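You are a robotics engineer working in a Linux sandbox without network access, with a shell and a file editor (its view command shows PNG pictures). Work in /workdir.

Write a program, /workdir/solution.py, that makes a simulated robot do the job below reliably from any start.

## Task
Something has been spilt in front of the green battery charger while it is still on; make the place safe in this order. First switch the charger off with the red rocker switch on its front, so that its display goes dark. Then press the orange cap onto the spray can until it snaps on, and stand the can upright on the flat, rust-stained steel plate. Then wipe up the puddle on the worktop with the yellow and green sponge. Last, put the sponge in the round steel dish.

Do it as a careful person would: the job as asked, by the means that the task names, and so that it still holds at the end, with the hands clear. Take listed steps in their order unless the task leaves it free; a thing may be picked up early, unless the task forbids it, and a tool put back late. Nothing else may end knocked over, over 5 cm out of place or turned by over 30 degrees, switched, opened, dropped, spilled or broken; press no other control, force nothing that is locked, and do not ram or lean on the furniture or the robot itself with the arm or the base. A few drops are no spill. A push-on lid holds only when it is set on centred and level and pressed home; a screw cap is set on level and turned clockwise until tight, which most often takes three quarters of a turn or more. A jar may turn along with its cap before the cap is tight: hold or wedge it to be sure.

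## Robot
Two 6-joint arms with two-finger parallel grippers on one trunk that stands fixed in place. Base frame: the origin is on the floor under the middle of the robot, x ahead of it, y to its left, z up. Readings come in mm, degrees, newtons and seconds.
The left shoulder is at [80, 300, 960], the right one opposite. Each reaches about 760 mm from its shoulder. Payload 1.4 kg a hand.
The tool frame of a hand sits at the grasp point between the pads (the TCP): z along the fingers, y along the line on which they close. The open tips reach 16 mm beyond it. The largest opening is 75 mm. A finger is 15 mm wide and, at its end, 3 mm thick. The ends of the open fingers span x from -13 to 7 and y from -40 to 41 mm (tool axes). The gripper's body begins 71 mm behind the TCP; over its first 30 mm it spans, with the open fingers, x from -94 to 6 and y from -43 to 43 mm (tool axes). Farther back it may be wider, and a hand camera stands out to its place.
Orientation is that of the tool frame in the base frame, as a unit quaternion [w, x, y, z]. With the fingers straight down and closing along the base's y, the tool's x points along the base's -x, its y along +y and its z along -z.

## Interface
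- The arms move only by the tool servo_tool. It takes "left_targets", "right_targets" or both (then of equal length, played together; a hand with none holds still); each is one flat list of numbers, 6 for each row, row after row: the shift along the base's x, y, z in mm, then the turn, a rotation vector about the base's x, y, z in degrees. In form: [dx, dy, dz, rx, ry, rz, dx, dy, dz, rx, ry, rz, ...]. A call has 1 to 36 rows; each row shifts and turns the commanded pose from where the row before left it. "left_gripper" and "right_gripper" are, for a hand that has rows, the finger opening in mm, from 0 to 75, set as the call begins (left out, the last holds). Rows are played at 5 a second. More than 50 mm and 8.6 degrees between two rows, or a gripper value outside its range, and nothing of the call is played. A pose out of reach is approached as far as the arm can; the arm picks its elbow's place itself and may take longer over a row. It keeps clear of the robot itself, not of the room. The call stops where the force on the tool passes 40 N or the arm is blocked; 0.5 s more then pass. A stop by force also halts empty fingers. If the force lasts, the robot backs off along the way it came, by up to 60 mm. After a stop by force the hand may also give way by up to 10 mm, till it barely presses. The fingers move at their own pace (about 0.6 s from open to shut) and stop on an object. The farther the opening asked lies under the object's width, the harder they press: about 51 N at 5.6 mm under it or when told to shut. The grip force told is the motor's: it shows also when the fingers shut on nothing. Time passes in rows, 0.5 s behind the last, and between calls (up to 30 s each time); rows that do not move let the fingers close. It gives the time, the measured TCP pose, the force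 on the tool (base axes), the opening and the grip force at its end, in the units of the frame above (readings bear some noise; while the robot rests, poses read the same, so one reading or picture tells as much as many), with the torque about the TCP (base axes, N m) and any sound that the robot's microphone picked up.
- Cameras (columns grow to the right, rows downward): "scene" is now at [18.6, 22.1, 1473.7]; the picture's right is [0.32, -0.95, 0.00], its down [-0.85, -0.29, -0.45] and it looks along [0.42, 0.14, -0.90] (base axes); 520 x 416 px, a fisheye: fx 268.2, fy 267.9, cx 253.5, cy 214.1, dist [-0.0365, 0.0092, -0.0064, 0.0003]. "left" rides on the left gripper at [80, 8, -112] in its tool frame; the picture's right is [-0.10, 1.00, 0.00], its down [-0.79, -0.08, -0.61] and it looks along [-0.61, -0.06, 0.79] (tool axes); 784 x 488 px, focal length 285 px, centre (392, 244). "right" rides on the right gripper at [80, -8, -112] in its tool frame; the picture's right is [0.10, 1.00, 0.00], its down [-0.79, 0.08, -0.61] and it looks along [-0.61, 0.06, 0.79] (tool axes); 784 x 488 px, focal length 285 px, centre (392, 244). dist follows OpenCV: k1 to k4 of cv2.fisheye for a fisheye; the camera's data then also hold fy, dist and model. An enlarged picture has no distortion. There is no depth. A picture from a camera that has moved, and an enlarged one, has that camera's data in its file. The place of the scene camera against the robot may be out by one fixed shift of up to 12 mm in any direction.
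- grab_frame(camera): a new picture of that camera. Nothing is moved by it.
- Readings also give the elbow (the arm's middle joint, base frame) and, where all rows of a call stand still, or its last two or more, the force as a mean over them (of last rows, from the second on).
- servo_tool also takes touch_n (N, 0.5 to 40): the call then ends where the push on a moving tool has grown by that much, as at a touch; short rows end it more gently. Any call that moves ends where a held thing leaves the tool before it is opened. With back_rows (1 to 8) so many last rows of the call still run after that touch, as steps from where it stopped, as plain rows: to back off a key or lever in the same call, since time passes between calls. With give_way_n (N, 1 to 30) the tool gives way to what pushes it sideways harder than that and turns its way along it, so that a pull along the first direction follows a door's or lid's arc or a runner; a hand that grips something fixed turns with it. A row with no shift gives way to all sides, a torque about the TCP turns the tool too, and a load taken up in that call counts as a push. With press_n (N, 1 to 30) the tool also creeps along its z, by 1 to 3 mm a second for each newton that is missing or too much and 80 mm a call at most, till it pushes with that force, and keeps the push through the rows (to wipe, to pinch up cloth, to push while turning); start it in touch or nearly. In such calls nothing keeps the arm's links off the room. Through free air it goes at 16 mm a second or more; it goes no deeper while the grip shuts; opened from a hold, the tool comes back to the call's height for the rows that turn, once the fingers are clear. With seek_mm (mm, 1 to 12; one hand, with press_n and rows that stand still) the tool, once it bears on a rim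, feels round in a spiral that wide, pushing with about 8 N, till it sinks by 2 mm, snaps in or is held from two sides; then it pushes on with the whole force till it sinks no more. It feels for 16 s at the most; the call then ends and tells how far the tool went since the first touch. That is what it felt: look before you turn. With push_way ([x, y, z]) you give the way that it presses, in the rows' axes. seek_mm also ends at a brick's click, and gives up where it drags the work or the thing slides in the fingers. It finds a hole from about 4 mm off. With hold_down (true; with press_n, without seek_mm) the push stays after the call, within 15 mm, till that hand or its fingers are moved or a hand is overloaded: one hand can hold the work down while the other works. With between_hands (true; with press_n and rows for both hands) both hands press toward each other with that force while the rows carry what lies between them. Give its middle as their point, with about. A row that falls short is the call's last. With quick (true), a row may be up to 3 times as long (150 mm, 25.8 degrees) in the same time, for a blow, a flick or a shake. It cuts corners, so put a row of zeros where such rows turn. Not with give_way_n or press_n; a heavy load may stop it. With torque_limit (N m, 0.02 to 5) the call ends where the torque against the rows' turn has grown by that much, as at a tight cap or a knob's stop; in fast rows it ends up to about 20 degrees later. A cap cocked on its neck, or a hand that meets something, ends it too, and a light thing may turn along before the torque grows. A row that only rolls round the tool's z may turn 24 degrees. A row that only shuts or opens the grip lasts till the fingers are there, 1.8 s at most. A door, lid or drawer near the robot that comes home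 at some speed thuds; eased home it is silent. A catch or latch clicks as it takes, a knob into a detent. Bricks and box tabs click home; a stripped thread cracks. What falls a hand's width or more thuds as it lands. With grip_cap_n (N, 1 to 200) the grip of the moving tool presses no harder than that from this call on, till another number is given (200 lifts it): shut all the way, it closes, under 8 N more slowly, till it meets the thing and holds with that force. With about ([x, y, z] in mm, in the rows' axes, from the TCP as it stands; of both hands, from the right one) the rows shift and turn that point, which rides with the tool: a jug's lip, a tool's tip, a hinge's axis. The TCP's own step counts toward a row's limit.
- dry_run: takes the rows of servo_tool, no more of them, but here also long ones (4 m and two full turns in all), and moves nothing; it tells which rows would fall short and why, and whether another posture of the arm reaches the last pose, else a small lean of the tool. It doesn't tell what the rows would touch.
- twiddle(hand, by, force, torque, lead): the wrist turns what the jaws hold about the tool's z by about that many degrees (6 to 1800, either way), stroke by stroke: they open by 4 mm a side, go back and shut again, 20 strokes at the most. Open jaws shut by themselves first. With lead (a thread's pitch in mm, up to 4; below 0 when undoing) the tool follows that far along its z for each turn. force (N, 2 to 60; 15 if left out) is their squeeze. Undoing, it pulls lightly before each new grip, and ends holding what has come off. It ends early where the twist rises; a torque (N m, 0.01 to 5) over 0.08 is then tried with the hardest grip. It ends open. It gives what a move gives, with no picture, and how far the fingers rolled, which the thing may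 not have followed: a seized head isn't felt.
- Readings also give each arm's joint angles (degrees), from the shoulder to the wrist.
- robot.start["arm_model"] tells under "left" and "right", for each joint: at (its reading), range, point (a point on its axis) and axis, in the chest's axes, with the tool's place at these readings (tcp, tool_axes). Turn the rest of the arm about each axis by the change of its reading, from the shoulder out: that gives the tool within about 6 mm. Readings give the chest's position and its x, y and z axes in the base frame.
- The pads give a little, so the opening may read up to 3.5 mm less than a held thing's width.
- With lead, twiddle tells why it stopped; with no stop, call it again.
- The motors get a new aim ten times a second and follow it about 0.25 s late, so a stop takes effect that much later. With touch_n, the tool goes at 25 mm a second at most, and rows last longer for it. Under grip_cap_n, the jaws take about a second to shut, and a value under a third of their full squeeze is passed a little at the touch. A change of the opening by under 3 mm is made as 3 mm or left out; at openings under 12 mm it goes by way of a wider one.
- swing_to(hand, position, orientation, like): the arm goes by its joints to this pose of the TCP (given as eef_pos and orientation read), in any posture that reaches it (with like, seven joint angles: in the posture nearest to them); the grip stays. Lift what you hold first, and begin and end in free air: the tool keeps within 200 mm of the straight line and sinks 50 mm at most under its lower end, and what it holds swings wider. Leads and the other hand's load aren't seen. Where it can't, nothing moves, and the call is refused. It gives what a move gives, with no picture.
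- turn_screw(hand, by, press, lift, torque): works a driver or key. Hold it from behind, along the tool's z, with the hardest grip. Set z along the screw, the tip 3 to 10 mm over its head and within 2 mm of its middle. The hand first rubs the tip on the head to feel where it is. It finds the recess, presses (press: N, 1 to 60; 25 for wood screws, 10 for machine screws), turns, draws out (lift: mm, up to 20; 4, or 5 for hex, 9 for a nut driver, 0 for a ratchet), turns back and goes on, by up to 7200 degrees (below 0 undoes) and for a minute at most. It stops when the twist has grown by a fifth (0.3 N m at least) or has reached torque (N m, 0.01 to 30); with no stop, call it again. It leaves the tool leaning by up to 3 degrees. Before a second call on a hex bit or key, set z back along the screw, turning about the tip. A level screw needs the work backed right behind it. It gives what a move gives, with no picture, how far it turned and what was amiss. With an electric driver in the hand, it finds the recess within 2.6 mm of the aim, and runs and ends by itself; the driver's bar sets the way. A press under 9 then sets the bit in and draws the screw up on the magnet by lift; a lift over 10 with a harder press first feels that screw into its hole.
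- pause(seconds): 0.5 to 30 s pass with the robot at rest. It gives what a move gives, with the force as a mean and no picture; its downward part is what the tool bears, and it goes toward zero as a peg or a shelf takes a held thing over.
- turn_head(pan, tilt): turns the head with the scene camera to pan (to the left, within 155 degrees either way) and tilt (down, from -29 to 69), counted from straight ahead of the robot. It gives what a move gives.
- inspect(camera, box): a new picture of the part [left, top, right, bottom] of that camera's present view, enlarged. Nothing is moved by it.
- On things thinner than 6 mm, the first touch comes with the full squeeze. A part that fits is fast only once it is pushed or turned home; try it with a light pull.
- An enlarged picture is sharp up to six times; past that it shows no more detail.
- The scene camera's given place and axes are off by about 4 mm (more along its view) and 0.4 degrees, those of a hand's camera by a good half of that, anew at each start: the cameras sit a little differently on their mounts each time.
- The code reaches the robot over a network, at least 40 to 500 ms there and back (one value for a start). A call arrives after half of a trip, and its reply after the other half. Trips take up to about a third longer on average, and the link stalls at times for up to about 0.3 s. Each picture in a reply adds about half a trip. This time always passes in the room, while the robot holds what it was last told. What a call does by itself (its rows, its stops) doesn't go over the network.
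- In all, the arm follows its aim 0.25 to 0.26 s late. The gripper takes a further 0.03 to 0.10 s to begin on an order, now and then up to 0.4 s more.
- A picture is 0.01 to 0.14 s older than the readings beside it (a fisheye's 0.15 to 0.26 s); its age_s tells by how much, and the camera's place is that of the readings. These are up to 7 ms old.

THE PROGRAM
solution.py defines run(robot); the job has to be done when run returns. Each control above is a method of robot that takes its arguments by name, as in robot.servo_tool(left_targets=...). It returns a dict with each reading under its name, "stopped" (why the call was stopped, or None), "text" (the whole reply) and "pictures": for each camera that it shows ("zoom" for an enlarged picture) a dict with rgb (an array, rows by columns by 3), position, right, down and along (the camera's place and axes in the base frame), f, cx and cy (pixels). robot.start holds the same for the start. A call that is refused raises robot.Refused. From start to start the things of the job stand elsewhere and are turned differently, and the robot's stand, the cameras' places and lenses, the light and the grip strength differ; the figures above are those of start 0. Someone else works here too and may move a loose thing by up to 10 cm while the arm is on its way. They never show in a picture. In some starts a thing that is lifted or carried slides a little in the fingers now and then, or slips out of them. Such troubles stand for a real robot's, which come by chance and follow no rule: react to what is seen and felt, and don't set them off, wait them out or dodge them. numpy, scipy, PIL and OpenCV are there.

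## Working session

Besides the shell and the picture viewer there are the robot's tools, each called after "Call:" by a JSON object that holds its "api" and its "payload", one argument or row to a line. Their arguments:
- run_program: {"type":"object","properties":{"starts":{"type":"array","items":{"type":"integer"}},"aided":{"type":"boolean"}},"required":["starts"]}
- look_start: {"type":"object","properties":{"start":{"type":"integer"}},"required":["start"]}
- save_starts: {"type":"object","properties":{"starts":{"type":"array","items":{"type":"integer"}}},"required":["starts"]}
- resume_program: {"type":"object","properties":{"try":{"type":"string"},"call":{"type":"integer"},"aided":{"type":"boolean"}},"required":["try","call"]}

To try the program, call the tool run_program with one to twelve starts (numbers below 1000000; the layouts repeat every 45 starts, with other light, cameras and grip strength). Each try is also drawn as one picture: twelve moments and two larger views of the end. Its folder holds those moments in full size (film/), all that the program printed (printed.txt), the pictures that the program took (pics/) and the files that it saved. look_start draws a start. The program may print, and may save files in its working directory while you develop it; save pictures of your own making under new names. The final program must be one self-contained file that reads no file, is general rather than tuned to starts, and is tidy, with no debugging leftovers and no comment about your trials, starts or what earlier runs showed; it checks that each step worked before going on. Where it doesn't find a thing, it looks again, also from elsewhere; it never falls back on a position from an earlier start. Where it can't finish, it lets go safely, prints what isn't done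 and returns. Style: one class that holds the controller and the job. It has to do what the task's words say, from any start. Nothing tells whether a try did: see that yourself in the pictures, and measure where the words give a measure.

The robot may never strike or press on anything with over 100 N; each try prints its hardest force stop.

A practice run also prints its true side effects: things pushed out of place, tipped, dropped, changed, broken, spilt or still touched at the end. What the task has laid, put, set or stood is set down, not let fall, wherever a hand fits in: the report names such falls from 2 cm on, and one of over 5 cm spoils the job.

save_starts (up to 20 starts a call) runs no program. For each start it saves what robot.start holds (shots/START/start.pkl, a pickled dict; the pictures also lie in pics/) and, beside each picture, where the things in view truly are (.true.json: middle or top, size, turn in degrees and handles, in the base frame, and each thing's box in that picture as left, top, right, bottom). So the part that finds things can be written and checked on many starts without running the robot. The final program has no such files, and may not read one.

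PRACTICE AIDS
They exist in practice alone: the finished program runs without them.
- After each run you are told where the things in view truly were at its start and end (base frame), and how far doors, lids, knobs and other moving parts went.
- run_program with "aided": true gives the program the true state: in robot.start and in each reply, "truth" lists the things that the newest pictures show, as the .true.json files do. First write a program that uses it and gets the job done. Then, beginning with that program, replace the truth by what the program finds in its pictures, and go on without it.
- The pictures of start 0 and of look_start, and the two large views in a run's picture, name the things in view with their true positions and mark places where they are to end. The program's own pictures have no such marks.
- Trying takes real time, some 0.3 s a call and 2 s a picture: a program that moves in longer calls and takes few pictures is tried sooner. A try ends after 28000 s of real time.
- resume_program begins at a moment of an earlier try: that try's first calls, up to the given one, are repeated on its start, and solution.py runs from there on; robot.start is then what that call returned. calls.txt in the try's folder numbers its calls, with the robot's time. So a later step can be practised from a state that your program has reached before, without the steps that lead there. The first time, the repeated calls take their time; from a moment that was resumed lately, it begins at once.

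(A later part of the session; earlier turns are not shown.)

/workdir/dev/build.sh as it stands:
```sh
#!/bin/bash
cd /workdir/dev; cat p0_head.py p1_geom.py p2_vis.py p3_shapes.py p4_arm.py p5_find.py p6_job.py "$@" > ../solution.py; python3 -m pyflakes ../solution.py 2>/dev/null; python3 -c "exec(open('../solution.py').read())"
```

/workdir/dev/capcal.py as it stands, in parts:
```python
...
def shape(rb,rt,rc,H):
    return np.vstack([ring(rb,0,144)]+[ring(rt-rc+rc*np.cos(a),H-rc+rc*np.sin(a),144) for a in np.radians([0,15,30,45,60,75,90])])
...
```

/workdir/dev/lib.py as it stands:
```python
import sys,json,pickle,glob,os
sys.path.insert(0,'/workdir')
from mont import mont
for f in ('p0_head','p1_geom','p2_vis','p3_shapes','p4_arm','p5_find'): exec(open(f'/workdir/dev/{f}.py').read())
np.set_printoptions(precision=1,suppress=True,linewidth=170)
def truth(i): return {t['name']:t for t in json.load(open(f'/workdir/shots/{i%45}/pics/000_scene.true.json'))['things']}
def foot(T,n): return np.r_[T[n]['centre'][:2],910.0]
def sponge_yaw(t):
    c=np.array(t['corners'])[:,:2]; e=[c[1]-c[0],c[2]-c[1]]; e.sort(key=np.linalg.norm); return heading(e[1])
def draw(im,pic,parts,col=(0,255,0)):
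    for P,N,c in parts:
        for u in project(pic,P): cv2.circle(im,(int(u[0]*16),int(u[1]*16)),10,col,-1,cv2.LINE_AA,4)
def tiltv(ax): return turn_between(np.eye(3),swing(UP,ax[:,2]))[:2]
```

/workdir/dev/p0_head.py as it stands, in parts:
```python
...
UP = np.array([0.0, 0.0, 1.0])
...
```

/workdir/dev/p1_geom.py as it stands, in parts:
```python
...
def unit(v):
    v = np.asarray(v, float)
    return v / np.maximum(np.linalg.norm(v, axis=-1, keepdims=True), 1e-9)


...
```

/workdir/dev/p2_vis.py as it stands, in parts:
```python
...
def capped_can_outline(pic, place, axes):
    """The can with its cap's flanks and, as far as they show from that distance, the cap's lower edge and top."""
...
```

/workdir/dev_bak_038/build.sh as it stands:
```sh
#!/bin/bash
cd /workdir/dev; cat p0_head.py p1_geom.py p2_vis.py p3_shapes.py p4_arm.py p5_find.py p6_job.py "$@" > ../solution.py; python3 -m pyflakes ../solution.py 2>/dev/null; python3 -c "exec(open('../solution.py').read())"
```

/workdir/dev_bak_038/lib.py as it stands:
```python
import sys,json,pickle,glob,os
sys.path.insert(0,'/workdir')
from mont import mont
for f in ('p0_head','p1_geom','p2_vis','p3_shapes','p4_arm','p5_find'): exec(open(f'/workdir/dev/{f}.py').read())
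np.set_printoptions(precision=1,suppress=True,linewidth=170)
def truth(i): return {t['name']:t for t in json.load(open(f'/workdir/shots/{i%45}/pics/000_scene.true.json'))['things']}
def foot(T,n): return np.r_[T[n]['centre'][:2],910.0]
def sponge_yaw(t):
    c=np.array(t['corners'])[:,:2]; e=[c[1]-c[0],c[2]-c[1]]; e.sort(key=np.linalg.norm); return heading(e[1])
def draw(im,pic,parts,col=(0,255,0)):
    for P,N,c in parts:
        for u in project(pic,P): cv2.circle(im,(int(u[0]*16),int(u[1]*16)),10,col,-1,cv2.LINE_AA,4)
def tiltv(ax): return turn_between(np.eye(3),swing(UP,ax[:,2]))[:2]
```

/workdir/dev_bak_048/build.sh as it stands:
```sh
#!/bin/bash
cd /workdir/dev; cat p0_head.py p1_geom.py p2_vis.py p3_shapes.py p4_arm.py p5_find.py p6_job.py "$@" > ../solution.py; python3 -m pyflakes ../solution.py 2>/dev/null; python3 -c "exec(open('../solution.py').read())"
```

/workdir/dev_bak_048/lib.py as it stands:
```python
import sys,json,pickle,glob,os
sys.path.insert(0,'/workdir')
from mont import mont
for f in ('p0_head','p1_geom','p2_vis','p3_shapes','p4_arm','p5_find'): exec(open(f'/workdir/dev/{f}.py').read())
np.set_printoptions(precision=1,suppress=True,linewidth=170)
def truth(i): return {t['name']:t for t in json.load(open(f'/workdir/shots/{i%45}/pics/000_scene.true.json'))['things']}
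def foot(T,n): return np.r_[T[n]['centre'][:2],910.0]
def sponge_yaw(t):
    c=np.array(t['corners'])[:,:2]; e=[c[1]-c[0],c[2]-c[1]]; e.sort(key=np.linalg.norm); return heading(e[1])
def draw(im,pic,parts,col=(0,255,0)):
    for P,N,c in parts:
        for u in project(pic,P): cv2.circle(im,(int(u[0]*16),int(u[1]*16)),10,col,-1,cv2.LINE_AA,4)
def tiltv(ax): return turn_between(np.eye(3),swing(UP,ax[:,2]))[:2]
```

```bash
cd /workdir; cat > /tmp/c3.py <<'E'
exec(open('dev/lib.py').read()); exec(open('dev/p6_job.py').read())
A=pickle.load(open('/tmp/cmp_dev_bak_048.pkl','rb')); B=pickle.load(open('/tmp/cmp_dev.pkl','rb'))
for key in ('capped can held','capped can'):
  for R in (A,B):
    D=[]
    for f in R:
        if key in R[f] and '/sc' not in f:
            pic,name,p,a,ar,kw=pickle.load(open(f,'rb')); q=R[f][key][0]; out=unit((p-pic['position'])*[1,1,0])
            if key=='capped can' and ar[0]>12: continue
            D.append([(q-p)@out,(q-p)@np.cross(UP,out),(q-p)[2]])
    D=np.array(D); k=np.abs(D[:,2])<5; print(key,len(D),k.sum(),D[k].mean(0),D[k].std(0),'slid',D[~k].round(0).tolist())
ims=[]
for f in ['045_start149/fit44','044_start127/fit42','045_start139/fit38','045_start148/fit42','044_start58/fit40','045_start142/fit46']:
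    f='runs/'+f+'_cappedcan.pkl'; pic=pickle.load(open(f,'rb'))[0]; im=pic['rgb'][...,::-1].copy()
    for R,c in ((A,(255,0,0)),(B,(0,255,0))): draw(im,pic,capped_can_outline(pic,*R[f]['capped can held'][:2]),c)
    ims.append(cv2.copyMakeBorder(im,0,488-im.shape[0],0,784-im.shape[1],0)[::-1,::-1][:,130:660])
cv2.imwrite('v/m1.png',np.vstack([np.hstack(ims[:3]),np.hstack(ims[3:])]))
E
python3 /tmp/c3.py
```

```text
capped can held 170 167 [5.3 1.3 0.9] [5.  1.8 0.6] slid [[0.0, 2.0, -14.0], [3.0, -1.0, -14.0], [-2.0, 0.0, 12.0]]
capped can held 170 169 [2.8 1.1 0.6] [3.4 1.5 0.7] slid [[-3.0, 0.0, 12.0]]
capped can 23 23 [-3.2  1.4  0.1] [0.7 1.3 0.5] slid []
capped can 23 23 [-2.2  1.4  0.2] [0.7 1.3 0.5] slid []
```

View /workdir/v/m1.png

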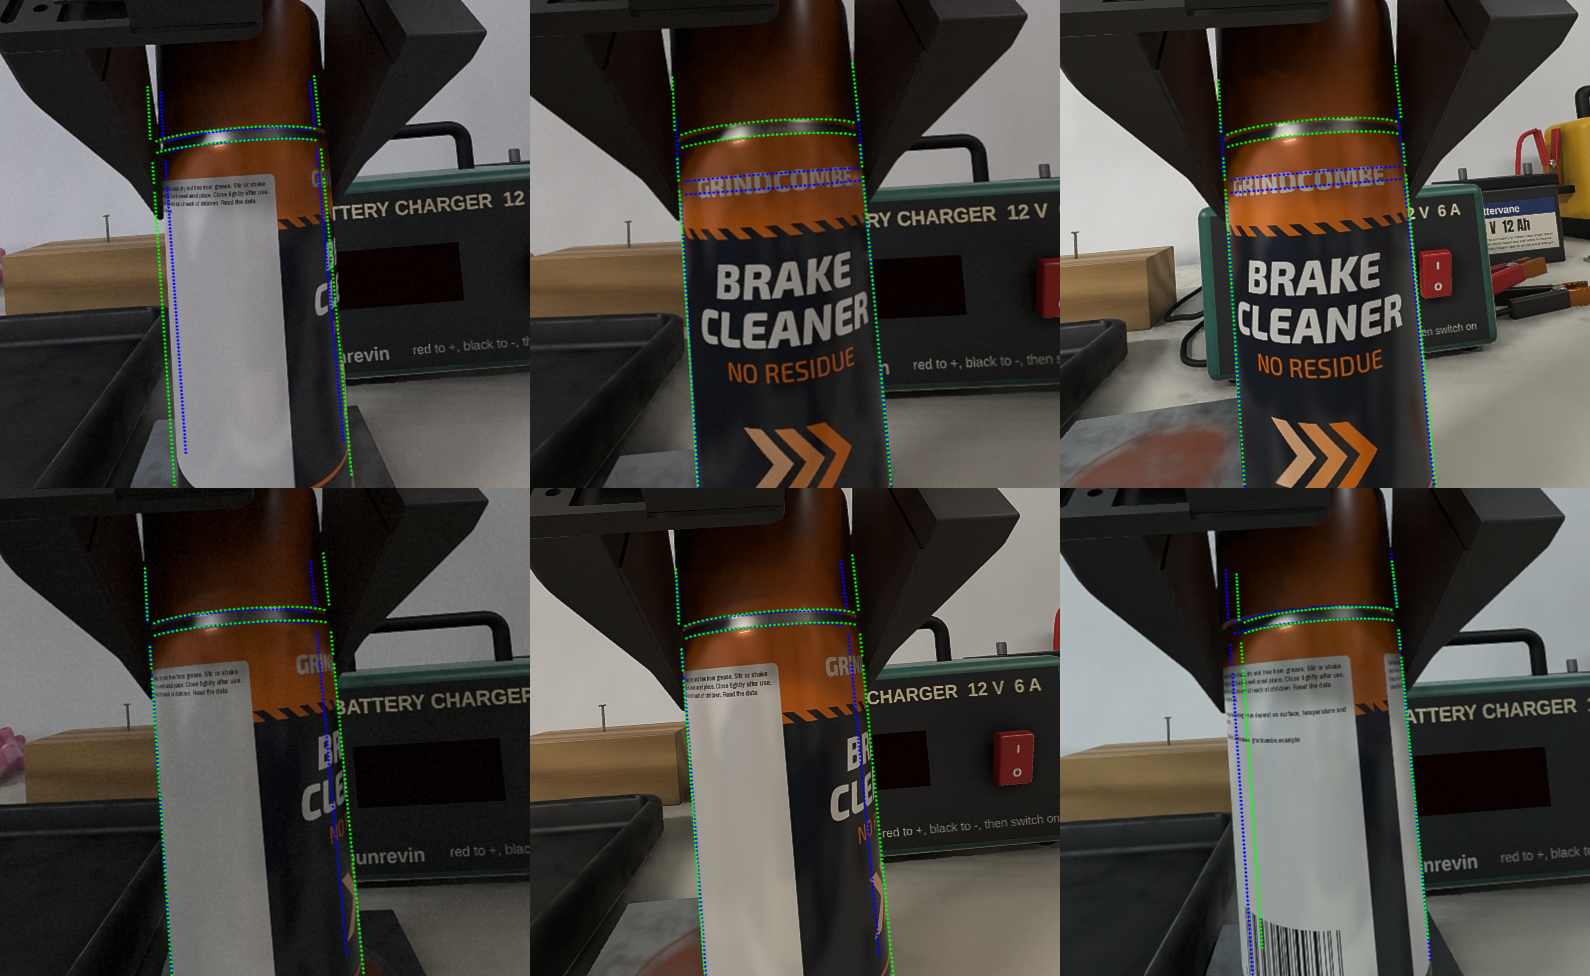

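```bash
cd /workdir; dev/build.sh dbg.py
```

```text
(no output)
```

Call:
{"api": "run_program", "payload": {
  "starts": [150,151,152,153,154,155,156,157,158,159,160,161]
}}

```text
start 150: the program ran to its end; ended at 268 s after 198 calls; force stops 0; side effects: none; picture: runs/050_start150/film.png
truly, at the start (base frame, mm): charger switch middle [719.0, 180.0, 979.0], turned to 12.0 degrees (shut -12.0, open 12.0); brake cleaner can middle [619.0, 261.0, 991.0], turned 0.0 degrees; steel plate middle [591.0, 374.0, 916.0], turned 176.0 degrees; sponge middle [575.0, -263.0, 926.0]; steel parts dish middle [711.0, -317.0, 931.0], turned -91.0 degrees; lid middle [600.0, 140.0, 933.0], turned -90.0 degrees; eighth drawer middle [710.0, -505.0, 757.0], slid to 0.0 (shut 0.0, open 420.0); battery charger middle [800.0, 240.0, 997.0], turned -90.0 degrees; seventh drawer middle [710.0, 49.0, 757.0], slid to 0.0 (shut 0.0, open 420.0); red charger lead middle [817.0, 187.0, 921.0]; socket case lid middle [671.0, 634.0, 920.0], turned to -0.0 degrees (shut 180.0, open 0.0); black charger lead middle [830.0, 236.0, 915.0]; sixth drawer middle [710.0, 580.0, 757.0], slid to 0.0 (shut 0.0, open 420.0)
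truly, at the end (base frame, mm): charger switch middle [719.0, 180.0, 977.0], turned to -12.0 degrees (shut -12.0, open 12.0); brake cleaner can middle [591.0, 372.0, 1003.0], turned 7.0 degrees; steel plate middle [591.0, 374.0, 916.0], turned 176.0 degrees; sponge middle [715.0, -328.0, 940.0]; steel parts dish middle [711.0, -317.0, 931.0], turned -91.0 degrees; lid middle [591.0, 372.0, 1075.0], turned -72.0 degrees
truly, parts that move: charger switch turns from -12 (shut) to 12 (open) degrees: 12 at the start, -12 to 12 on the way, -12 at the end; eighth drawer slides from 0 (shut) to 420 (open) mm: 0 at the start, 0 to 0 on the way, 0 at the end; seventh drawer slides from 0 (shut) to 420 (open) mm: 0 at the start, 0 to 0 on the way, 0 at the end; socket case lid turns from 180 (shut) to 0 (open) degrees: -0 at the start, -0 to -0 on the way, -0 at the end; sixth drawer slides from 0 (shut) to 420 (open) mm: 0 at the start, 0 to 0 on the way, 0 at the end; nail slides from 0 (shut) to 32 (open) mm: 0 at the start, 0 to 0 on the way, 0 at the end; boost switch turns from -12 (shut) to 12 (open) degrees: -12 at the start, -12 to -12 on the way, -12 at the end; air switch turns from -12 (shut) to 12 (open) degrees: -12 at the start, -12 to -12 on the way, -12 at the end
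The job is done.

start 151: the program ran to its end; ended at 297 s after 223 calls; force stops 0; side effects: none; picture: runs/050_start151/film.png
truly, at the start (base frame, mm): charger switch middle [719.0, 130.0, 979.0], turned to 12.0 degrees (shut -12.0, open 12.0); brake cleaner can middle [563.0, 204.0, 991.0], turned 165.0 degrees; steel plate middle [620.0, 315.0, 916.0], turned 0.0 degrees; sponge middle [578.0, -299.0, 926.0]; steel parts dish middle [715.0, -356.0, 931.0], turned -91.0 degrees; lid middle [600.0, 90.0, 933.0], turned -90.0 degrees; socket case lid middle [671.0, 584.0, 920.0], turned to -0.0 degrees (shut 180.0, open 0.0); sixth drawer middle [710.0, 530.0, 757.0], slid to 0.0 (shut 0.0, open 420.0); eighth drawer middle [710.0, -555.0, 757.0], slid to 0.0 (shut 0.0, open 420.0); battery charger middle [800.0, 190.0, 997.0], turned -90.0 degrees; black charger lead middle [830.0, 186.0, 915.0]; red charger lead middle [817.0, 137.0, 921.0]
truly, at the end (base frame, mm): charger switch middle [719.0, 130.0, 977.0], turned to -12.0 degrees (shut -12.0, open 12.0); brake cleaner can middle [621.0, 310.0, 1003.0], turned 176.0 degrees; steel plate middle [620.0, 315.0, 916.0], turned 0.0 degrees; sponge middle [717.0, -356.0, 940.0]; steel parts dish middle [715.0, -356.0, 931.0], turned -91.0 degrees; lid middle [621.0, 310.0, 1075.0], turned -100.0 degrees
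truly, parts that move: charger switch turns from -12 (shut) to 12 (open) degrees: 12 at the start, -12 to 12 on the way, -12 at the end; socket case lid turns from 180 (shut) to 0 (open) degrees: -0 at the start, -0 to -0 on the way, -0 at the end; sixth drawer slides from 0 (shut) to 420 (open) mm: 0 at the start, 0 to 0 on the way, 0 at the end; eighth drawer slides from 0 (shut) to 420 (open) mm: 0 at the start, 0 to 0 on the way, 0 at the end; seventh drawer slides from 0 (shut) to 420 (open) mm: 0 at the start, 0 to 0 on the way, 0 at the end; nail slides from 0 (shut) to 32 (open) mm: 0 at the start, 0 to 0 on the way, 0 at the end; boost switch turns from -12 (shut) to 12 (open) degrees: -12 at the start, -12 to -12 on the way, -12 at the end; air switch turns from -12 (shut) to 12 (open) degrees: -12 at the start, -12 to -12 on the way, -12 at the end
The job is done.

start 152: the program ran to its end; ended at 466 s after 249 calls; force stops 0; side effects: none; picture: runs/050_start152/film.png
truly, at the start (base frame, mm): charger switch middle [669.0, 230.0, 979.0], turned to 12.0 degrees (shut -12.0, open 12.0); brake cleaner can middle [619.0, 291.0, 991.0], turned -113.0 degrees; steel plate middle [570.0, 415.0, 916.0], turned 0.0 degrees; sponge middle [533.0, -204.0, 926.0]; steel parts dish middle [667.0, -273.0, 931.0], turned -88.0 degrees; lid middle [550.0, 190.0, 933.0], turned -90.0 degrees; eighth drawer middle [660.0, -455.0, 757.0], slid to 0.0 (shut 0.0, open 420.0); seventh drawer middle [660.0, 99.0, 757.0], slid to 0.0 (shut 0.0, open 420.0); battery charger middle [750.0, 290.0, 997.0], turned -90.0 degrees; red charger lead middle [767.0, 237.0, 921.0]; black charger lead middle [780.0, 286.0, 915.0]; air chuck middle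 [775.0, -442.0, 919.0], turned -180.0 degrees; black charger clamp middle [755.0, 83.0, 919.0], turned 180.0 degrees; red charger clamp middle [785.0, 102.0, 937.0], turned -167.0 degrees; sixth drawer middle [660.0, 630.0, 757.0], slid to 0.0 (shut 0.0, open 420.0); socket case lid middle [621.0, 684.0, 920.0], turned to -0.0 degrees (shut 180.0, open 0.0)
truly, at the end (base frame, mm): charger switch middle [669.0, 230.0, 977.0], turned to -12.0 degrees (shut -12.0, open 12.0); brake cleaner can middle [573.0, 419.0, 1003.0], turned -106.0 degrees; steel plate middle [570.0, 415.0, 916.0], turned 0.0 degrees; sponge middle [675.0, -277.0, 940.0]; steel parts dish middle [667.0, -273.0, 931.0], turned -88.0 degrees; lid middle [573.0, 419.0, 1075.0], turned -69.0 degrees
truly, parts that move: charger switch turns from -12 (shut) to 12 (open) degrees: 12 at the start, -12 to 12 on the way, -12 at the end; eighth drawer slides from 0 (shut) to 420 (open) mm: 0 at the start, 0 to 0 on the way, 0 at the end; seventh drawer slides from 0 (shut) to 420 (open) mm: 0 at the start, 0 to 0 on the way, 0 at the end; sixth drawer slides from 0 (shut) to 420 (open) mm: 0 at the start, 0 to 0 on the way, 0 at the end; socket case lid turns from 180 (shut) to 0 (open) degrees: -0 at the start, -0 to -0 on the way, -0 at the end; nail slides from 0 (shut) to 32 (open) mm: 0 at the start, 0 to 0 on the way, 0 at the end; light button slides from 0 (shut) to 2 (open) mm: -0 at the start, -0 to -0 on the way, -0 at the end; test button slides from 0 (shut) to 2 (open) mm: -0 at the start, -0 to -0 on the way, -0 at the end
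Trouble: the can has slid down in the fingers.
The job is done.

start 153: the program ran to its end; ended at 337 s after 222 calls; force stops 0; side effects: none; picture: runs/050_start153/film.png
truly, at the start (base frame, mm): charger switch middle [619.0, 130.0, 979.0], turned to 12.0 degrees (shut -12.0, open 12.0); brake cleaner can middle [547.0, 173.0, 991.0], turned -172.0 degrees; steel plate middle [526.0, 317.0, 916.0], turned -179.0 degrees; sponge middle [584.0, -261.0, 926.0]; steel parts dish middle [572.0, -413.0, 931.0], turned -94.0 degrees; lid middle [500.0, 90.0, 933.0], turned -90.0 degrees; socket case lid middle [571.0, 584.0, 920.0], turned to -0.0 degrees (shut 180.0, open 0.0); sixth drawer middle [610.0, 530.0, 757.0], slid to 0.0 (shut 0.0, open 420.0); eighth drawer middle [610.0, -555.0, 757.0], slid to 0.0 (shut 0.0, open 420.0); battery charger middle [700.0, 190.0, 997.0], turned -90.0 degrees; black charger lead middle [730.0, 186.0, 915.0]; seventh drawer middle [610.0, -1.0, 757.0], slid to 0.0 (shut 0.0, open 420.0); red charger lead middle [717.0, 137.0, 921.0]
truly, at the end (base frame, mm): charger switch middle [619.0, 130.0, 977.0], turned to -11.9 degrees (shut -12.0, open 12.0); brake cleaner can middle [529.0, 325.0, 1003.0], turned -153.0 degrees; steel plate middle [526.0, 317.0, 916.0], turned -179.0 degrees; sponge middle [569.0, -414.0, 940.0]; steel parts dish middle [572.0, -413.0, 931.0], turned -94.0 degrees; lid middle [529.0, 325.0, 1075.0], turned -95.0 degrees; socket case lid middle [571.0, 584.0, 920.0], turned to -0.0 degrees (shut 180.0, open 0.0)
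truly, parts that move: charger switch turns from -12 (shut) to 12 (open) degrees: 12 at the start, -11.9 to 12 on the way, -11.9 at the end; socket case lid turns from 180 (shut) to 0 (open) degrees: -0 at the start, -0 to -0 on the way, -0 at the end; sixth drawer slides from 0 (shut) to 420 (open) mm: 0 at the start, 0 to 0 on the way, 0 at the end; eighth drawer slides from 0 (shut) to 420 (open) mm: 0 at the start, 0 to 0 on the way, 0 at the end; seventh drawer slides from 0 (shut) to 420 (open) mm: 0 at the start, 0 to 0 on the way, 0 at the end; nail slides from 0 (shut) to 32 (open) mm: 0 at the start, 0 to 0 on the way, 0 at the end; test button slides from 0 (shut) to 2 (open) mm: -0 at the start, -0 to -0 on the way, -0 at the end; light button slides from 0 (shut) to 2 (open) mm: -0 at the start, -0 to -0 on the way, -0 at the end
The job is done.

start 154: the program ran to its end; ended at 316 s after 191 calls; force stops 0; side effects: none; picture: runs/050_start154/film.png
truly, at the start (base frame, mm): charger switch middle [669.0, 130.0, 979.0], turned to 12.0 degrees (shut -12.0, open 12.0); brake cleaner can middle [570.0, 184.0, 991.0], turned 86.0 degrees; steel plate middle [570.0, 315.0, 916.0], turned 0.0 degrees; sponge middle [533.0, -266.0, 926.0]; steel parts dish middle [621.0, -428.0, 931.0], turned 32.0 degrees; lid middle [550.0, 90.0, 933.0], turned -90.0 degrees; eighth drawer middle [660.0, -555.0, 757.0], slid to 0.0 (shut 0.0, open 420.0); seventh drawer middle [660.0, -1.0, 757.0], slid to 0.0 (shut 0.0, open 420.0); 13 mm wrench middle [816.0, -210.0, 914.0], turned 10.0 degrees; air chuck middle [775.0, -542.0, 919.0], turned -180.0 degrees
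truly, at the end (base frame, mm): charger switch middle [669.0, 130.0, 977.0], turned to -11.9 degrees (shut -12.0, open 12.0); brake cleaner can middle [573.0, 316.0, 1003.0], turned 103.0 degrees; steel plate middle [570.0, 315.0, 916.0], turned 0.0 degrees; sponge middle [624.0, -435.0, 940.0]; steel parts dish middle [621.0, -428.0, 931.0], turned 32.0 degrees; lid middle [573.0, 316.0, 1075.0], turned -111.0 degrees; socket case lid middle [621.0, 584.0, 920.0], turned to -0.0 degrees (shut 180.0, open 0.0)
truly, parts that move: charger switch turns from -12 (shut) to 12 (open) degrees: 12 at the start, -11.9 to 12 on the way, -11.9 at the end; eighth drawer slides from 0 (shut) to 420 (open) mm: 0 at the start, 0 to 0 on the way, 0 at the end; seventh drawer slides from 0 (shut) to 420 (open) mm: 0 at the start, 0 to 0 on the way, 0 at the end; socket case lid turns from 180 (shut) to 0 (open) degrees: -0 at the start, -0 to -0 on the way, -0 at the end; sixth drawer slides from 0 (shut) to 420 (open) mm: 0 at the start, 0 to 0 on the way, 0 at the end; nail slides from 0 (shut) to 32 (open) mm: 0 at the start, 0 to 0 on the way, 0 at the end; boost switch turns from -12 (shut) to 12 (open) degrees: -12 at the start, -12 to -12 on the way, -12 at the end; air switch turns from -12 (shut) to 12 (open) degrees: -12 at the start, -12 to -12 on the way, -12 at the end
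The job is done.

start 155: the program ran to its end; ended at 273 s after 194 calls; force stops 0; side effects: none; picture: runs/050_start155/film.png
truly, at the start (base frame, mm): charger switch middle [669.0, 180.0, 979.0], turned to 12.0 degrees (shut -12.0, open 12.0); brake cleaner can middle [554.0, 231.0, 991.0], turned 57.0 degrees; steel plate middle [570.0, 365.0, 916.0], turned 0.0 degrees; sponge middle [518.0, -276.0, 926.0]; steel parts dish middle [660.0, -280.0, 931.0], turned -90.0 degrees; lid middle [550.0, 140.0, 933.0], turned -90.0 degrees; battery charger middle [750.0, 240.0, 997.0], turned -90.0 degrees; seventh drawer middle [660.0, 49.0, 757.0], slid to 0.0 (shut 0.0, open 420.0); red charger lead middle [767.0, 187.0, 921.0]; black charger lead middle [780.0, 236.0, 915.0]; socket case lid middle [621.0, 634.0, 920.0], turned to -0.0 degrees (shut 180.0, open 0.0); sixth drawer middle [660.0, 580.0, 757.0], slid to 0.0 (shut 0.0, open 420.0); eighth drawer middle [660.0, -505.0, 757.0], slid to 0.0 (shut 0.0, open 420.0); black charger clamp middle [755.0, 33.0, 919.0], turned 180.0 degrees
truly, at the end (base frame, mm): charger switch middle [669.0, 180.0, 977.0], turned to -12.0 degrees (shut -12.0, open 12.0); brake cleaner can middle [575.0, 361.0, 1003.0], turned 73.0 degrees; steel plate middle [570.0, 365.0, 916.0], turned 0.0 degrees; sponge middle [668.0, -282.0, 940.0]; steel parts dish middle [660.0, -280.0, 931.0], turned -90.0 degrees; lid middle [575.0, 361.0, 1075.0], turned -126.0 degrees; socket case lid middle [621.0, 634.0, 920.0], turned to -0.0 degrees (shut 180.0, open 0.0)
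truly, parts that move: charger switch turns from -12 (shut) to 12 (open) degrees: 12 at the start, -12 to 12 on the way, -12 at the end; seventh drawer slides from 0 (shut) to 420 (open) mm: 0 at the start, 0 to 0 on the way, 0 at the end; socket case lid turns from 180 (shut) to 0 (open) degrees: -0 at the start, -0 to -0 on the way, -0 at the end; sixth drawer slides from 0 (shut) to 420 (open) mm: 0 at the start, 0 to 0 on the way, 0 at the end; eighth drawer slides from 0 (shut) to 420 (open) mm: 0 at the start, 0 to 0 on the way, 0 at the end; nail slides from 0 (shut) to 32 (open) mm: 0 at the start, 0 to 0 on the way, 0 at the end; air switch turns from -12 (shut) to 12 (open) degrees: -12 at the start, -12 to -12 on the way, -12 at the end; boost switch turns from -12 (shut) to 12 (open) degrees: -12 at the start, -12 to -12 on the way, -12 at the end
The job is done.

start 156: the program ran to its end; ended at 352 s after 193 calls; force stops 0; side effects: none; picture: runs/050_start156/film.png
truly, at the start (base frame, mm): charger switch middle [719.0, 180.0, 979.0], turned to 12.0 degrees (shut -12.0, open 12.0); brake cleaner can middle [626.0, 240.0, 991.0], turned 120.0 degrees; steel plate middle [620.0, 365.0, 916.0], turned 0.0 degrees; sponge middle [555.0, -202.0, 926.0]; steel parts dish middle [710.0, -340.0, 931.0], turned -94.0 degrees; lid middle [600.0, 140.0, 933.0], turned -90.0 degrees; eighth drawer middle [710.0, -505.0, 757.0], slid to 0.0 (shut 0.0, open 420.0); battery charger middle [800.0, 240.0, 997.0], turned -90.0 degrees; seventh drawer middle [710.0, 49.0, 757.0], slid to 0.0 (shut 0.0, open 420.0); red charger lead middle [817.0, 187.0, 921.0]; socket case lid middle [671.0, 634.0, 920.0], turned to -0.0 degrees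 (shut 180.0, open 0.0); black charger lead middle [830.0, 236.0, 915.0]; sixth drawer middle [710.0, 580.0, 757.0], slid to 0.0 (shut 0.0, open 420.0)
truly, at the end (base frame, mm): charger switch middle [719.0, 180.0, 977.0], turned to -11.9 degrees (shut -12.0, open 12.0); brake cleaner can middle [627.0, 367.0, 1003.0], turned 133.0 degrees; steel plate middle [620.0, 365.0, 916.0], turned 0.0 degrees; sponge middle [717.0, -345.0, 940.0]; steel parts dish middle [710.0, -340.0, 931.0], turned -94.0 degrees; lid middle [627.0, 367.0, 1075.0], turned -83.0 degrees
truly, parts that move: charger switch turns from -12 (shut) to 12 (open) degrees: 12 at the start, -12 to 12 on the way, -11.9 at the end; eighth drawer slides from 0 (shut) to 420 (open) mm: 0 at the start, 0 to 0 on the way, 0 at the end; seventh drawer slides from 0 (shut) to 420 (open) mm: 0 at the start, 0 to 0 on the way, 0 at the end; socket case lid turns from 180 (shut) to 0 (open) degrees: -0 at the start, -0 to -0 on the way, -0 at the end; sixth drawer slides from 0 (shut) to 420 (open) mm: 0 at the start, 0 to 0 on the way, 0 at the end; nail slides from 0 (shut) to 32 (open) mm: 0 at the start, 0 to 0 on the way, 0 at the end; air switch turns from -12 (shut) to 12 (open) degrees: -12 at the start, -12 to -12 on the way, -12 at the end; light button slides from 0 (shut) to 2 (open) mm: -0 at the start, -0 to -0 on the way, -0 at the end
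The job is done.

start 157: the program ran to its end; ended at 304 s after 226 calls; force stops 0; side effects: none; picture: runs/050_start157/film.png
truly, at the start (base frame, mm): charger switch middle [619.0, 180.0, 979.0], turned to 12.0 degrees (shut -12.0, open 12.0); brake cleaner can middle [571.0, 238.0, 991.0], turned 166.0 degrees; steel plate middle [516.0, 375.0, 916.0], turned 2.0 degrees; sponge middle [582.0, -204.0, 926.0]; steel parts dish middle [527.0, -360.0, 931.0], turned 176.0 degrees; lid middle [500.0, 140.0, 933.0], turned -90.0 degrees; eighth drawer middle [610.0, -505.0, 757.0], slid to 0.0 (shut 0.0, open 420.0); battery charger middle [700.0, 240.0, 997.0], turned -90.0 degrees; seventh drawer middle [610.0, 49.0, 757.0], slid to 0.0 (shut 0.0, open 420.0); red charger lead middle [717.0, 187.0, 921.0]; socket case lid middle [571.0, 634.0, 920.0], turned to -0.0 degrees (shut 180.0, open 0.0); black charger lead middle [730.0, 236.0, 915.0]; sixth drawer middle [610.0, 580.0, 757.0], slid to 0.0 (shut 0.0, open 420.0)
truly, at the end (base frame, mm): charger switch middle [619.0, 180.0, 977.0], turned to -11.9 degrees (shut -12.0, open 12.0); brake cleaner can middle [520.0, 371.0, 1003.0], turned 180.0 degrees; steel plate middle [516.0, 375.0, 916.0], turned 2.0 degrees; sponge middle [530.0, -358.0, 940.0]; steel parts dish middle [527.0, -360.0, 931.0], turned 176.0 degrees; lid middle [520.0, 371.0, 1075.0], turned -63.0 degrees; socket case lid middle [571.0, 634.0, 920.0], turned to -0.0 degrees (shut 180.0, open 0.0)
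truly, parts that move: charger switch turns from -12 (shut) to 12 (open) degrees: 12 at the start, -12 to 12 on the way, -11.9 at the end; eighth drawer slides from 0 (shut) to 420 (open) mm: 0 at the start, 0 to 0 on the way, 0 at the end; seventh drawer slides from 0 (shut) to 420 (open) mm: 0 at the start, 0 to 0 on the way, 0 at the end; socket case lid turns from 180 (shut) to 0 (open) degrees: -0 at the start, -0 to -0 on the way, -0 at the end; sixth drawer slides from 0 (shut) to 420 (open) mm: 0 at the start, 0 to 0 on the way, 0 at the end; nail slides from 0 (shut) to 32 (open) mm: 0 at the start, 0 to 0 on the way, 0 at the end; test button slides from 0 (shut) to 2 (open) mm: -0 at the start, -0 to -0 on the way, -0 at the end; light button slides from 0 (shut) to 2 (open) mm: -0 at the start, -0 to -0 on the way, -0 at the end
The job is done.

start 158: the program ran to its end; ended at 354 s after 225 calls; force stops 0; side effects: none; picture: runs/050_start158/film.png
truly, at the start (base frame, mm): charger switch middle [669.0, 180.0, 979.0], turned to 12.0 degrees (shut -12.0, open 12.0); brake cleaner can middle [507.0, 232.0, 991.0], turned 140.0 degrees; steel plate middle [570.0, 365.0, 916.0], turned 0.0 degrees; sponge middle [515.0, -325.0, 926.0]; steel parts dish middle [660.0, -280.0, 931.0], turned -90.0 degrees; lid middle [550.0, 140.0, 933.0], turned -90.0 degrees; eighth drawer middle [660.0, -505.0, 757.0], slid to 0.0 (shut 0.0, open 420.0)
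truly, at the end (base frame, mm): charger switch middle [669.0, 180.0, 977.0], turned to -12.0 degrees (shut -12.0, open 12.0); brake cleaner can middle [578.0, 373.0, 1003.0], turned 157.0 degrees; steel plate middle [570.0, 365.0, 916.0], turned 0.0 degrees; sponge middle [669.0, -279.0, 940.0]; steel parts dish middle [660.0, -280.0, 931.0], turned -90.0 degrees; lid middle [578.0, 373.0, 1075.0], turned -115.0 degrees; socket case lid middle [621.0, 634.0, 920.0], turned to -0.0 degrees (shut 180.0, open 0.0)
truly, parts that move: charger switch turns from -12 (shut) to 12 (open) degrees: 12 at the start, -12 to 12 on the way, -12 at the end; eighth drawer slides from 0 (shut) to 420 (open) mm: 0 at the start, 0 to 0 on the way, 0 at the end; seventh drawer slides from 0 (shut) to 420 (open) mm: 0 at the start, 0 to 0 on the way, 0 at the end; socket case lid turns from 180 (shut) to 0 (open) degrees: -0 at the start, -0 to -0 on the way, -0 at the end; nail slides from 0 (shut) to 32 (open) mm: 0 at the start, 0 to 0 on the way, 0 at the end; sixth drawer slides from 0 (shut) to 420 (open) mm: 0 at the start, 0 to 0 on the way, 0 at the end; air switch turns from -12 (shut) to 12 (open) degrees: -12 at the start, -12 to -12 on the way, -12 at the end; boost switch turns from -12 (shut) to 12 (open) degrees: -12 at the start, -12 to -12 on the way, -12 at the end
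The job is done.

start 159: the program ran to its end; ended at 288 s after 194 calls; force stops 0; side effects: none; picture: runs/050_start159/film.png
truly, at the start (base frame, mm): charger switch middle [669.0, 180.0, 979.0], turned to 12.0 degrees (shut -12.0, open 12.0); brake cleaner can middle [547.0, 240.0, 991.0], turned -57.0 degrees; steel plate middle [570.0, 365.0, 916.0], turned 0.0 degrees; sponge middle [517.0, -231.0, 926.0]; steel parts dish middle [660.0, -280.0, 931.0], turned -90.0 degrees; lid middle [550.0, 140.0, 933.0], turned -90.0 degrees; eighth drawer middle [660.0, -505.0, 757.0], slid to 0.0 (shut 0.0, open 420.0)
truly, at the end (base frame, mm): charger switch middle [669.0, 180.0, 977.0], turned to -12.0 degrees (shut -12.0, open 12.0); brake cleaner can middle [553.0, 368.0, 1003.0], turned -47.0 degrees; steel plate middle [570.0, 365.0, 916.0], turned 0.0 degrees; sponge middle [653.0, -276.0, 940.0]; steel parts dish middle [660.0, -280.0, 931.0], turned -90.0 degrees; lid middle [553.0, 368.0, 1075.0], turned -121.0 degrees; socket case lid middle [621.0, 634.0, 920.0], turned to -0.0 degrees (shut 180.0, open 0.0)
truly, parts that move: charger switch turns from -12 (shut) to 12 (open) degrees: 12 at the start, -12 to 12 on the way, -12 at the end; eighth drawer slides from 0 (shut) to 420 (open) mm: 0 at the start, 0 to 0 on the way, 0 at the end; socket case lid turns from 180 (shut) to 0 (open) degrees: -0 at the start, -0 to -0 on the way, -0 at the end; seventh drawer slides from 0 (shut) to 420 (open) mm: 0 at the start, 0 to 0 on the way, 0 at the end; nail slides from 0 (shut) to 32 (open) mm: 0 at the start, 0 to 0 on the way, 0 at the end; sixth drawer slides from 0 (shut) to 420 (open) mm: 0 at the start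, 0 to 0 on the way, 0 at the end; air switch turns from -12 (shut) to 12 (open) degrees: -12 at the start, -12 to -12 on the way, -12 at the end; boost switch turns from -12 (shut) to 12 (open) degrees: -12 at the start, -12 to -12 on the way, -12 at the end
The job is done.

start 160: the program ran to its end; ended at 261 s after 194 calls; force stops 0; side effects: none; picture: runs/050_start160/film.png
truly, at the start (base frame, mm): charger switch middle [619.0, 180.0, 979.0], turned to 12.0 degrees (shut -12.0, open 12.0); brake cleaner can middle [552.0, 255.0, 991.0], turned -11.0 degrees; steel plate middle [520.0, 365.0, 916.0], turned 0.0 degrees; sponge middle [454.0, -262.0, 926.0]; steel parts dish middle [610.0, -280.0, 931.0], turned -90.0 degrees; lid middle [500.0, 140.0, 933.0], turned -90.0 degrees; eighth drawer middle [610.0, -505.0, 757.0], slid to 0.0 (shut 0.0, open 420.0)
truly, at the end (base frame, mm): charger switch middle [619.0, 180.0, 977.0], turned to -11.9 degrees (shut -12.0, open 12.0); brake cleaner can middle [524.0, 360.0, 1003.0], turned 1.0 degrees; steel plate middle [520.0, 365.0, 916.0], turned 0.0 degrees; sponge middle [617.0, -284.0, 940.0]; steel parts dish middle [610.0, -280.0, 931.0], turned -90.0 degrees; lid middle [524.0, 360.0, 1076.0], turned -67.0 degrees; socket case lid middle [571.0, 634.0, 920.0], turned to -0.0 degrees (shut 180.0, open 0.0)
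truly, parts that move: charger switch turns from -12 (shut) to 12 (open) degrees: 12 at the start, -12 to 12 on the way, -11.9 at the end; eighth drawer slides from 0 (shut) to 420 (open) mm: 0 at the start, 0 to 0 on the way, 0 at the end; socket case lid turns from 180 (shut) to 0 (open) degrees: -0 at the start, -0 to -0 on the way, -0 at the end; seventh drawer slides from 0 (shut) to 420 (open) mm: 0 at the start, 0 to 0 on the way, 0 at the end; nail slides from 0 (shut) to 32 (open) mm: 0 at the start, 0 to 0 on the way, 0 at the end; sixth drawer slides from 0 (shut) to 420 (open) mm: 0 at the start, 0 to 0 on the way, 0 at the end; air switch turns from -12 (shut) to 12 (open) degrees: -12 at the start, -12 to -12 on the way, -12 at the end; boost switch turns from -12 (shut) to 12 (open) degrees: -12 at the start, -12 to -12 on the way, -12 at the end
The job is done.

start 161: the program ran to its end; ended at 258 s after 192 calls; force stops 0; side effects: none; picture: runs/050_start161/film.png
truly, at the start (base frame, mm): charger switch middle [619.0, 180.0, 979.0], turned to 12.0 degrees (shut -12.0, open 12.0); brake cleaner can middle [540.0, 258.0, 991.0], turned 161.0 degrees; steel plate middle [488.0, 379.0, 916.0], turned -1.0 degrees; sponge middle [533.0, -220.0, 926.0]; steel parts dish middle [606.0, -357.0, 931.0], turned -88.0 degrees; lid middle [500.0, 140.0, 933.0], turned -90.0 degrees; eighth drawer middle [610.0, -505.0, 757.0], slid to 0.0 (shut 0.0, open 420.0); battery charger middle [700.0, 240.0, 997.0], turned -90.0 degrees; seventh drawer middle [610.0, 49.0, 757.0], slid to 0.0 (shut 0.0, open 420.0); socket case lid middle [571.0, 634.0, 920.0], turned to -0.0 degrees (shut 180.0, open 0.0); red charger lead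 middle [717.0, 187.0, 921.0]; black charger lead middle [730.0, 236.0, 915.0]; sixth drawer middle [610.0, 580.0, 757.0], slid to 0.0 (shut 0.0, open 420.0)
truly, at the end (base frame, mm): charger switch middle [619.0, 180.0, 977.0], turned to -11.9 degrees (shut -12.0, open 12.0); brake cleaner can middle [486.0, 380.0, 1003.0], turned 174.0 degrees; steel plate middle [488.0, 379.0, 916.0], turned -1.0 degrees; sponge middle [611.0, -363.0, 940.0]; steel parts dish middle [606.0, -357.0, 931.0], turned -88.0 degrees; lid middle [486.0, 380.0, 1075.0], turned -63.0 degrees; socket case lid middle [571.0, 634.0, 920.0], turned to -0.0 degrees (shut 180.0, open 0.0)
truly, parts that move: charger switch turns from -12 (shut) to 12 (open) degrees: 12 at the start, -12 to 12 on the way, -11.9 at the end; eighth drawer slides from 0 (shut) to 420 (open) mm: 0 at the start, 0 to 0 on the way, 0 at the end; seventh drawer slides from 0 (shut) to 420 (open) mm: 0 at the start, 0 to 0 on the way, 0 at the end; socket case lid turns from 180 (shut) to 0 (open) degrees: -0 at the start, -0 to -0 on the way, -0 at the end; sixth drawer slides from 0 (shut) to 420 (open) mm: 0 at the start, 0 to 0 on the way, 0 at the end; nail slides from 0 (shut) to 32 (open) mm: 0 at the start, 0 to 0 on the way, 0 at the end; test button slides from 0 (shut) to 2 (open) mm: -0 at the start, -0 to -0 on the way, -0 at the end; boost switch turns from -12 (shut) to 12 (open) degrees: -12 at the start, -12 to -12 on the way, -12 at the end
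The job is done.
```

```bash
cd /workdir; python3 dev/sum.py 050; grep -n "fit.*cappedcan\|TROUBLE\|STEP" runs/050_start152/log.txt | cut -c1-170;  grep -n "fit.*cappedcan\|TROUBLE\|STEP\|SURVEY" runs/050_start159/log.txt | cut -c1-220
```

```text
150 settles 42 x1.4 unmet ['2.9/1.8'] ['fit24_cap:0.60', 'fit37_cappedcan:0.53', 'fit38_cappedcan:0.48', 'fit39_cappedcan:0.50', 'fit40_cappedcan:0.47', 'fit41_cappedcan:0.52', 'fit42_cappedcan:0.55', 'fit44_cappedcan:0.51'] press; click; snap; wet [1431]; STOP row 4 (right hand): the held thing left the tool; the comma; wet None
151 settles 52 x1.3 unmet [] ['fit44_cappedcan:0.61'] press; click; snap; wet [1381]; STOP row 3 (right hand): the held thing left the tool; the comma; wet None
152 settles 54 x1.3 unmet ['3.2/1.6'] [] press; click; snap; stand_can ('the can has slid down in the fingers'); wet [1418]; STOP row 1 (right hand): the held thing left the tool; the comma; wet None
153 settles 52 x1.2 unmet [] ['fit39_cappedcan:0.55', 'fit40_cappedcan:0.55', 'fit41_cappedcan:0.48', 'fit42_cappedcan:0.57', 'fit43_cappedcan:0.60', 'fit45_cappedcan:0.61'] press; click; snap; wet [1379]; wet None
154 settles 43 x1.2 unmet [] ['fit39_cappedcan:0.61', 'fit42_cappedcan:0.61', 'fit44_cappedcan:0.61'] press; click; snap; wet [1402]; wet None
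155 settles 45 x1.2 unmet [] ['fit37_cappedcan:0.59', 'fit38_cappedcan:0.55', 'fit39_cappedcan:0.54', 'fit40_cappedcan:0.55', 'fit41_cappedcan:0.55', 'fit42_cappedcan:0.53', 'fit44_cappedcan:0.57'] press; click; snap; wet [1324]; wet None
156 settles 43 x1.3 unmet ['2.8/1.8'] ['fit40_cappedcan:0.58'] press; click; snap; wet [1369]; wet None
157 settles 51 x1.4 unmet [] [] press; click; snap; wet [1375]; wet None
158 settles 52 x1.3 unmet [] ['fit18_cap:0.61', 'fit39_cappedcan:0.55', 'fit40_cappedcan:0.60'] press; click; snap; wet [1385]; STOP row 2 (right hand): the held thing left the tool; the comma; STOP row 2 (right hand): the held thing left the tool; the comma; wet None
159 settles 46 x1.2 unmet ['1.8/1.8'] ['fit39_cappedcan:0.54', 'fit40_cappedcan:0.56', 'fit41_cappedcan:0.58', 'fit42_cappedcan:0.61', 'fit43_cappedcan:0.61', 'fit45_cappedcan:0.57'] press; click; snap; wet [1352]; wet None
160 settles 42 x1.3 unmet [] [] press; click; snap; wet [1387]; STOP row 1 (right hand): the held thing left the tool; the comma; wet None
161 settles 44 x1.2 unmet ['1.8/1.8'] ['fit24_cap:0.49', 'fit38_cappedcan:0.60', 'fit41_cappedcan:0.59', 'fit42_cappedcan:0.60'] press; click; snap; wet [1423]; wet None
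1:STEP unfold
4:STEP switch_off
24:STEP cap_can
62:STEP stand_can
67:fit33_cappedcan take_can/sight d [3.8 4.1 -3.9] rot [0.1 0.2 -0.5] share 1.00 shift [ 7.4 -6.3 -10.2] skew [ 1.1 3.3 -0. ]
70:fit35_cappedcan take_can/sight d [1.6 1.6 0.5] rot [0. 0. 0.4] share 0.95 shift [ 5.8 -7.9 -10.7] skew [ 1.1 3.3 -0. ]
77:fit37_cappedcan stand_can/carry_can d [-11. 0.1 -26.7] rot [0. 0. 0.7] share 1.00
81:TROUBLE stand_can RuntimeError('the can has slid down in the fingers')
82:STEP regroup
86:STEP stand_can
91:fit42_cappedcan take_can/sight d [-11.5 6.9 13.1] rot [-0.7 -0.8 0.7] share 0.90 shift [ 11.1 -6.6 -12. ] skew [0.7 0.8 0. ]
94:fit44_cappedcan take_can/sight d [3.9 1.6 -0.6] rot [-0.1 -0. -0.6] share 0.97 shift [ 7.2 -8.2 -11.3] skew [0.8 0.8 0. ]
101:fit46_cappedcan stand_can/carry_can d [2.5 -1.3 -1.4] rot [0. -0.1 -0.] share 0.66
104:fit47_cappedcan stand_can/carry_can d [2.5 -2.3 -1.1] rot [-0. -0. -0.2] share 0.66
106:fit48_cappedcan stand_can/carry_can d [2.3 -1.9 -7.3] rot [0. -0. 0.5] share 0.77
108:fit49_cappedcan stand_can/carry_can d [-0.1 -0.3 0.5] rot [0. -0. 0.3] share 0.77
110:fit50_cappedcan stand_can/carry_can d [4. -0.6 0.6] rot [0. -0. 0.1] share 0.85
112:fit51_cappedcan stand_can/carry_can d [4. 1.6 0.7] rot [-0. -0. 0.3] share 0.78
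114:fit52_cappedcan stand_can/carry_can d [4.5 2.1 0.8] rot [0. -0. 0.2] share 0.79
116:fit54_cappedcan stand_can/carry_can d [-0.4 0.1 0.3] rot [0. -0. 0.4] share 0.79
124:STEP wipe
180:STEP stow_sponge
1:STEP unfold
4:STEP switch_off
5:SURVEY sc03 460.0 cap [550.4 139.8] -0; charger [742.7 236.2] 0; can [547.8 238.6] -0; plate [568.4 362.3] -0; sponge [517.8 -229.9] 71; dish [660. -280.] 0;
24:STEP cap_can
25:SURVEY sc12 460.0 cap [550.4 139.8] -0; charger [742.6 236.1] 0; can [547.8 238.6] -0; plate [568.4 362.3] -0; sponge [517.8 -229.9] 71; dish [660. -280.] 0;
59:SURVEY sc28 460.0 charger [746. 238.1] -2; capped can [546.1 238.1] -0; plate [568.5 362.3] -0; sponge [517.8 -229.9] 71; dish [660. -280.] 0;
60:STEP stand_can
61:SURVEY sc31 460.0 charger [742.6 236.2] 0; capped can [546.1 238.1] -0; plate [568.5 362.2] -0; sponge [517.7 -229.9] 71; dish [660. -280.] 0;
65:fit33_cappedcan take_can/sight d [3.7 0.4 -4.2] rot [0.1 0.1 -2.] share 1.00 shift [-8.2 -1.4 2. ] skew [-0.4 0.8 0. ]
68:fit35_cappedcan take_can/sight d [1.3 1.2 1.4] rot [-0. 0. -0.1] share 0.87 shift [-9.4 -2.6 0.6] skew [-0.4 0.8 0. ]
76:fit37_cappedcan stand_can/carry_can d [-1.6 0.2 1.6] rot [-0. 0. -0.3] share 0.68
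78:fit38_cappedcan stand_can/carry_can d [-1.5 0.1 1.] rot [0. 0. -0.4] share 0.69
80:fit39_cappedcan stand_can/carry_can d [-5.7 0.3 1.4] rot [0. 0. 0.] share 0.54
82:fit40_cappedcan stand_can/carry_can d [1.2 -1.6 3.1] rot [0. 0. 0.1] share 0.56
84:fit41_cappedcan stand_can/carry_can d [-4.6 0.2 1.4] rot [0. 0. 0.2] share 0.58
86:fit42_cappedcan stand_can/carry_can d [17.6 -3.8 5.1] rot [-0. 0. -0.1] share 0.61
88:fit43_cappedcan stand_can/carry_can d [-18.6 2.5 -3.] rot [0. 0. 0.1] share 0.61
90:fit45_cappedcan stand_can/carry_can d [-19.7 2.7 -3.2] rot [0. 0. 0.1] share 0.57
97:SURVEY sc48 460.0 charger [742.7 236.2] 0; capped can [560.7 371.4] -0; plate [568.3 368.] 1; sponge [517.7 -229.9] 71; dish [658.5 -280.] 0;
98:STEP wipe
99:SURVEY sc51 460.0 charger [742.7 236.2] 0; capped can [560.7 371.5] -0; plate [568.3 368.] 0; sponge [517.7 -229.9] 71; dish [660. -280.] 0;
101:SURVEY sc55 460.0 charger [742.7 236.2] 0; capped can [560.7 371.5] -0; plate [568.4 368.2] 0; sponge [517.7 -229.9] 71; dish [660. -280.] 0;
121:SURVEY sc65 460.0 charger [742.7 236.2] 0; capped can [560.7 371.5] -0; plate [568.3 367.9] 1; dish [643.5 -271.] 0;
128:SURVEY sc71 460.0 charger [742.6 236.1] 0; capped can [560.6 371.4] -0; plate [568.4 368.2] 0; dish [643.5 -271.] 0;
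130:STEP stow_sponge
132:SURVEY sc76 460.0 charger [742.6 236.1] 0; capped can [560.6 371.4] -0; plate [568.4 368.1] 0; dish [643.5 -271.] 0;
142:SURVEY sc80 460.0 charger [742.6 236.1] 0; capped can [560.7 371.5] -0; plate [568.4 368.] 0; sponge [667. -281.7] -180; dish [642. -271.] 0;
```

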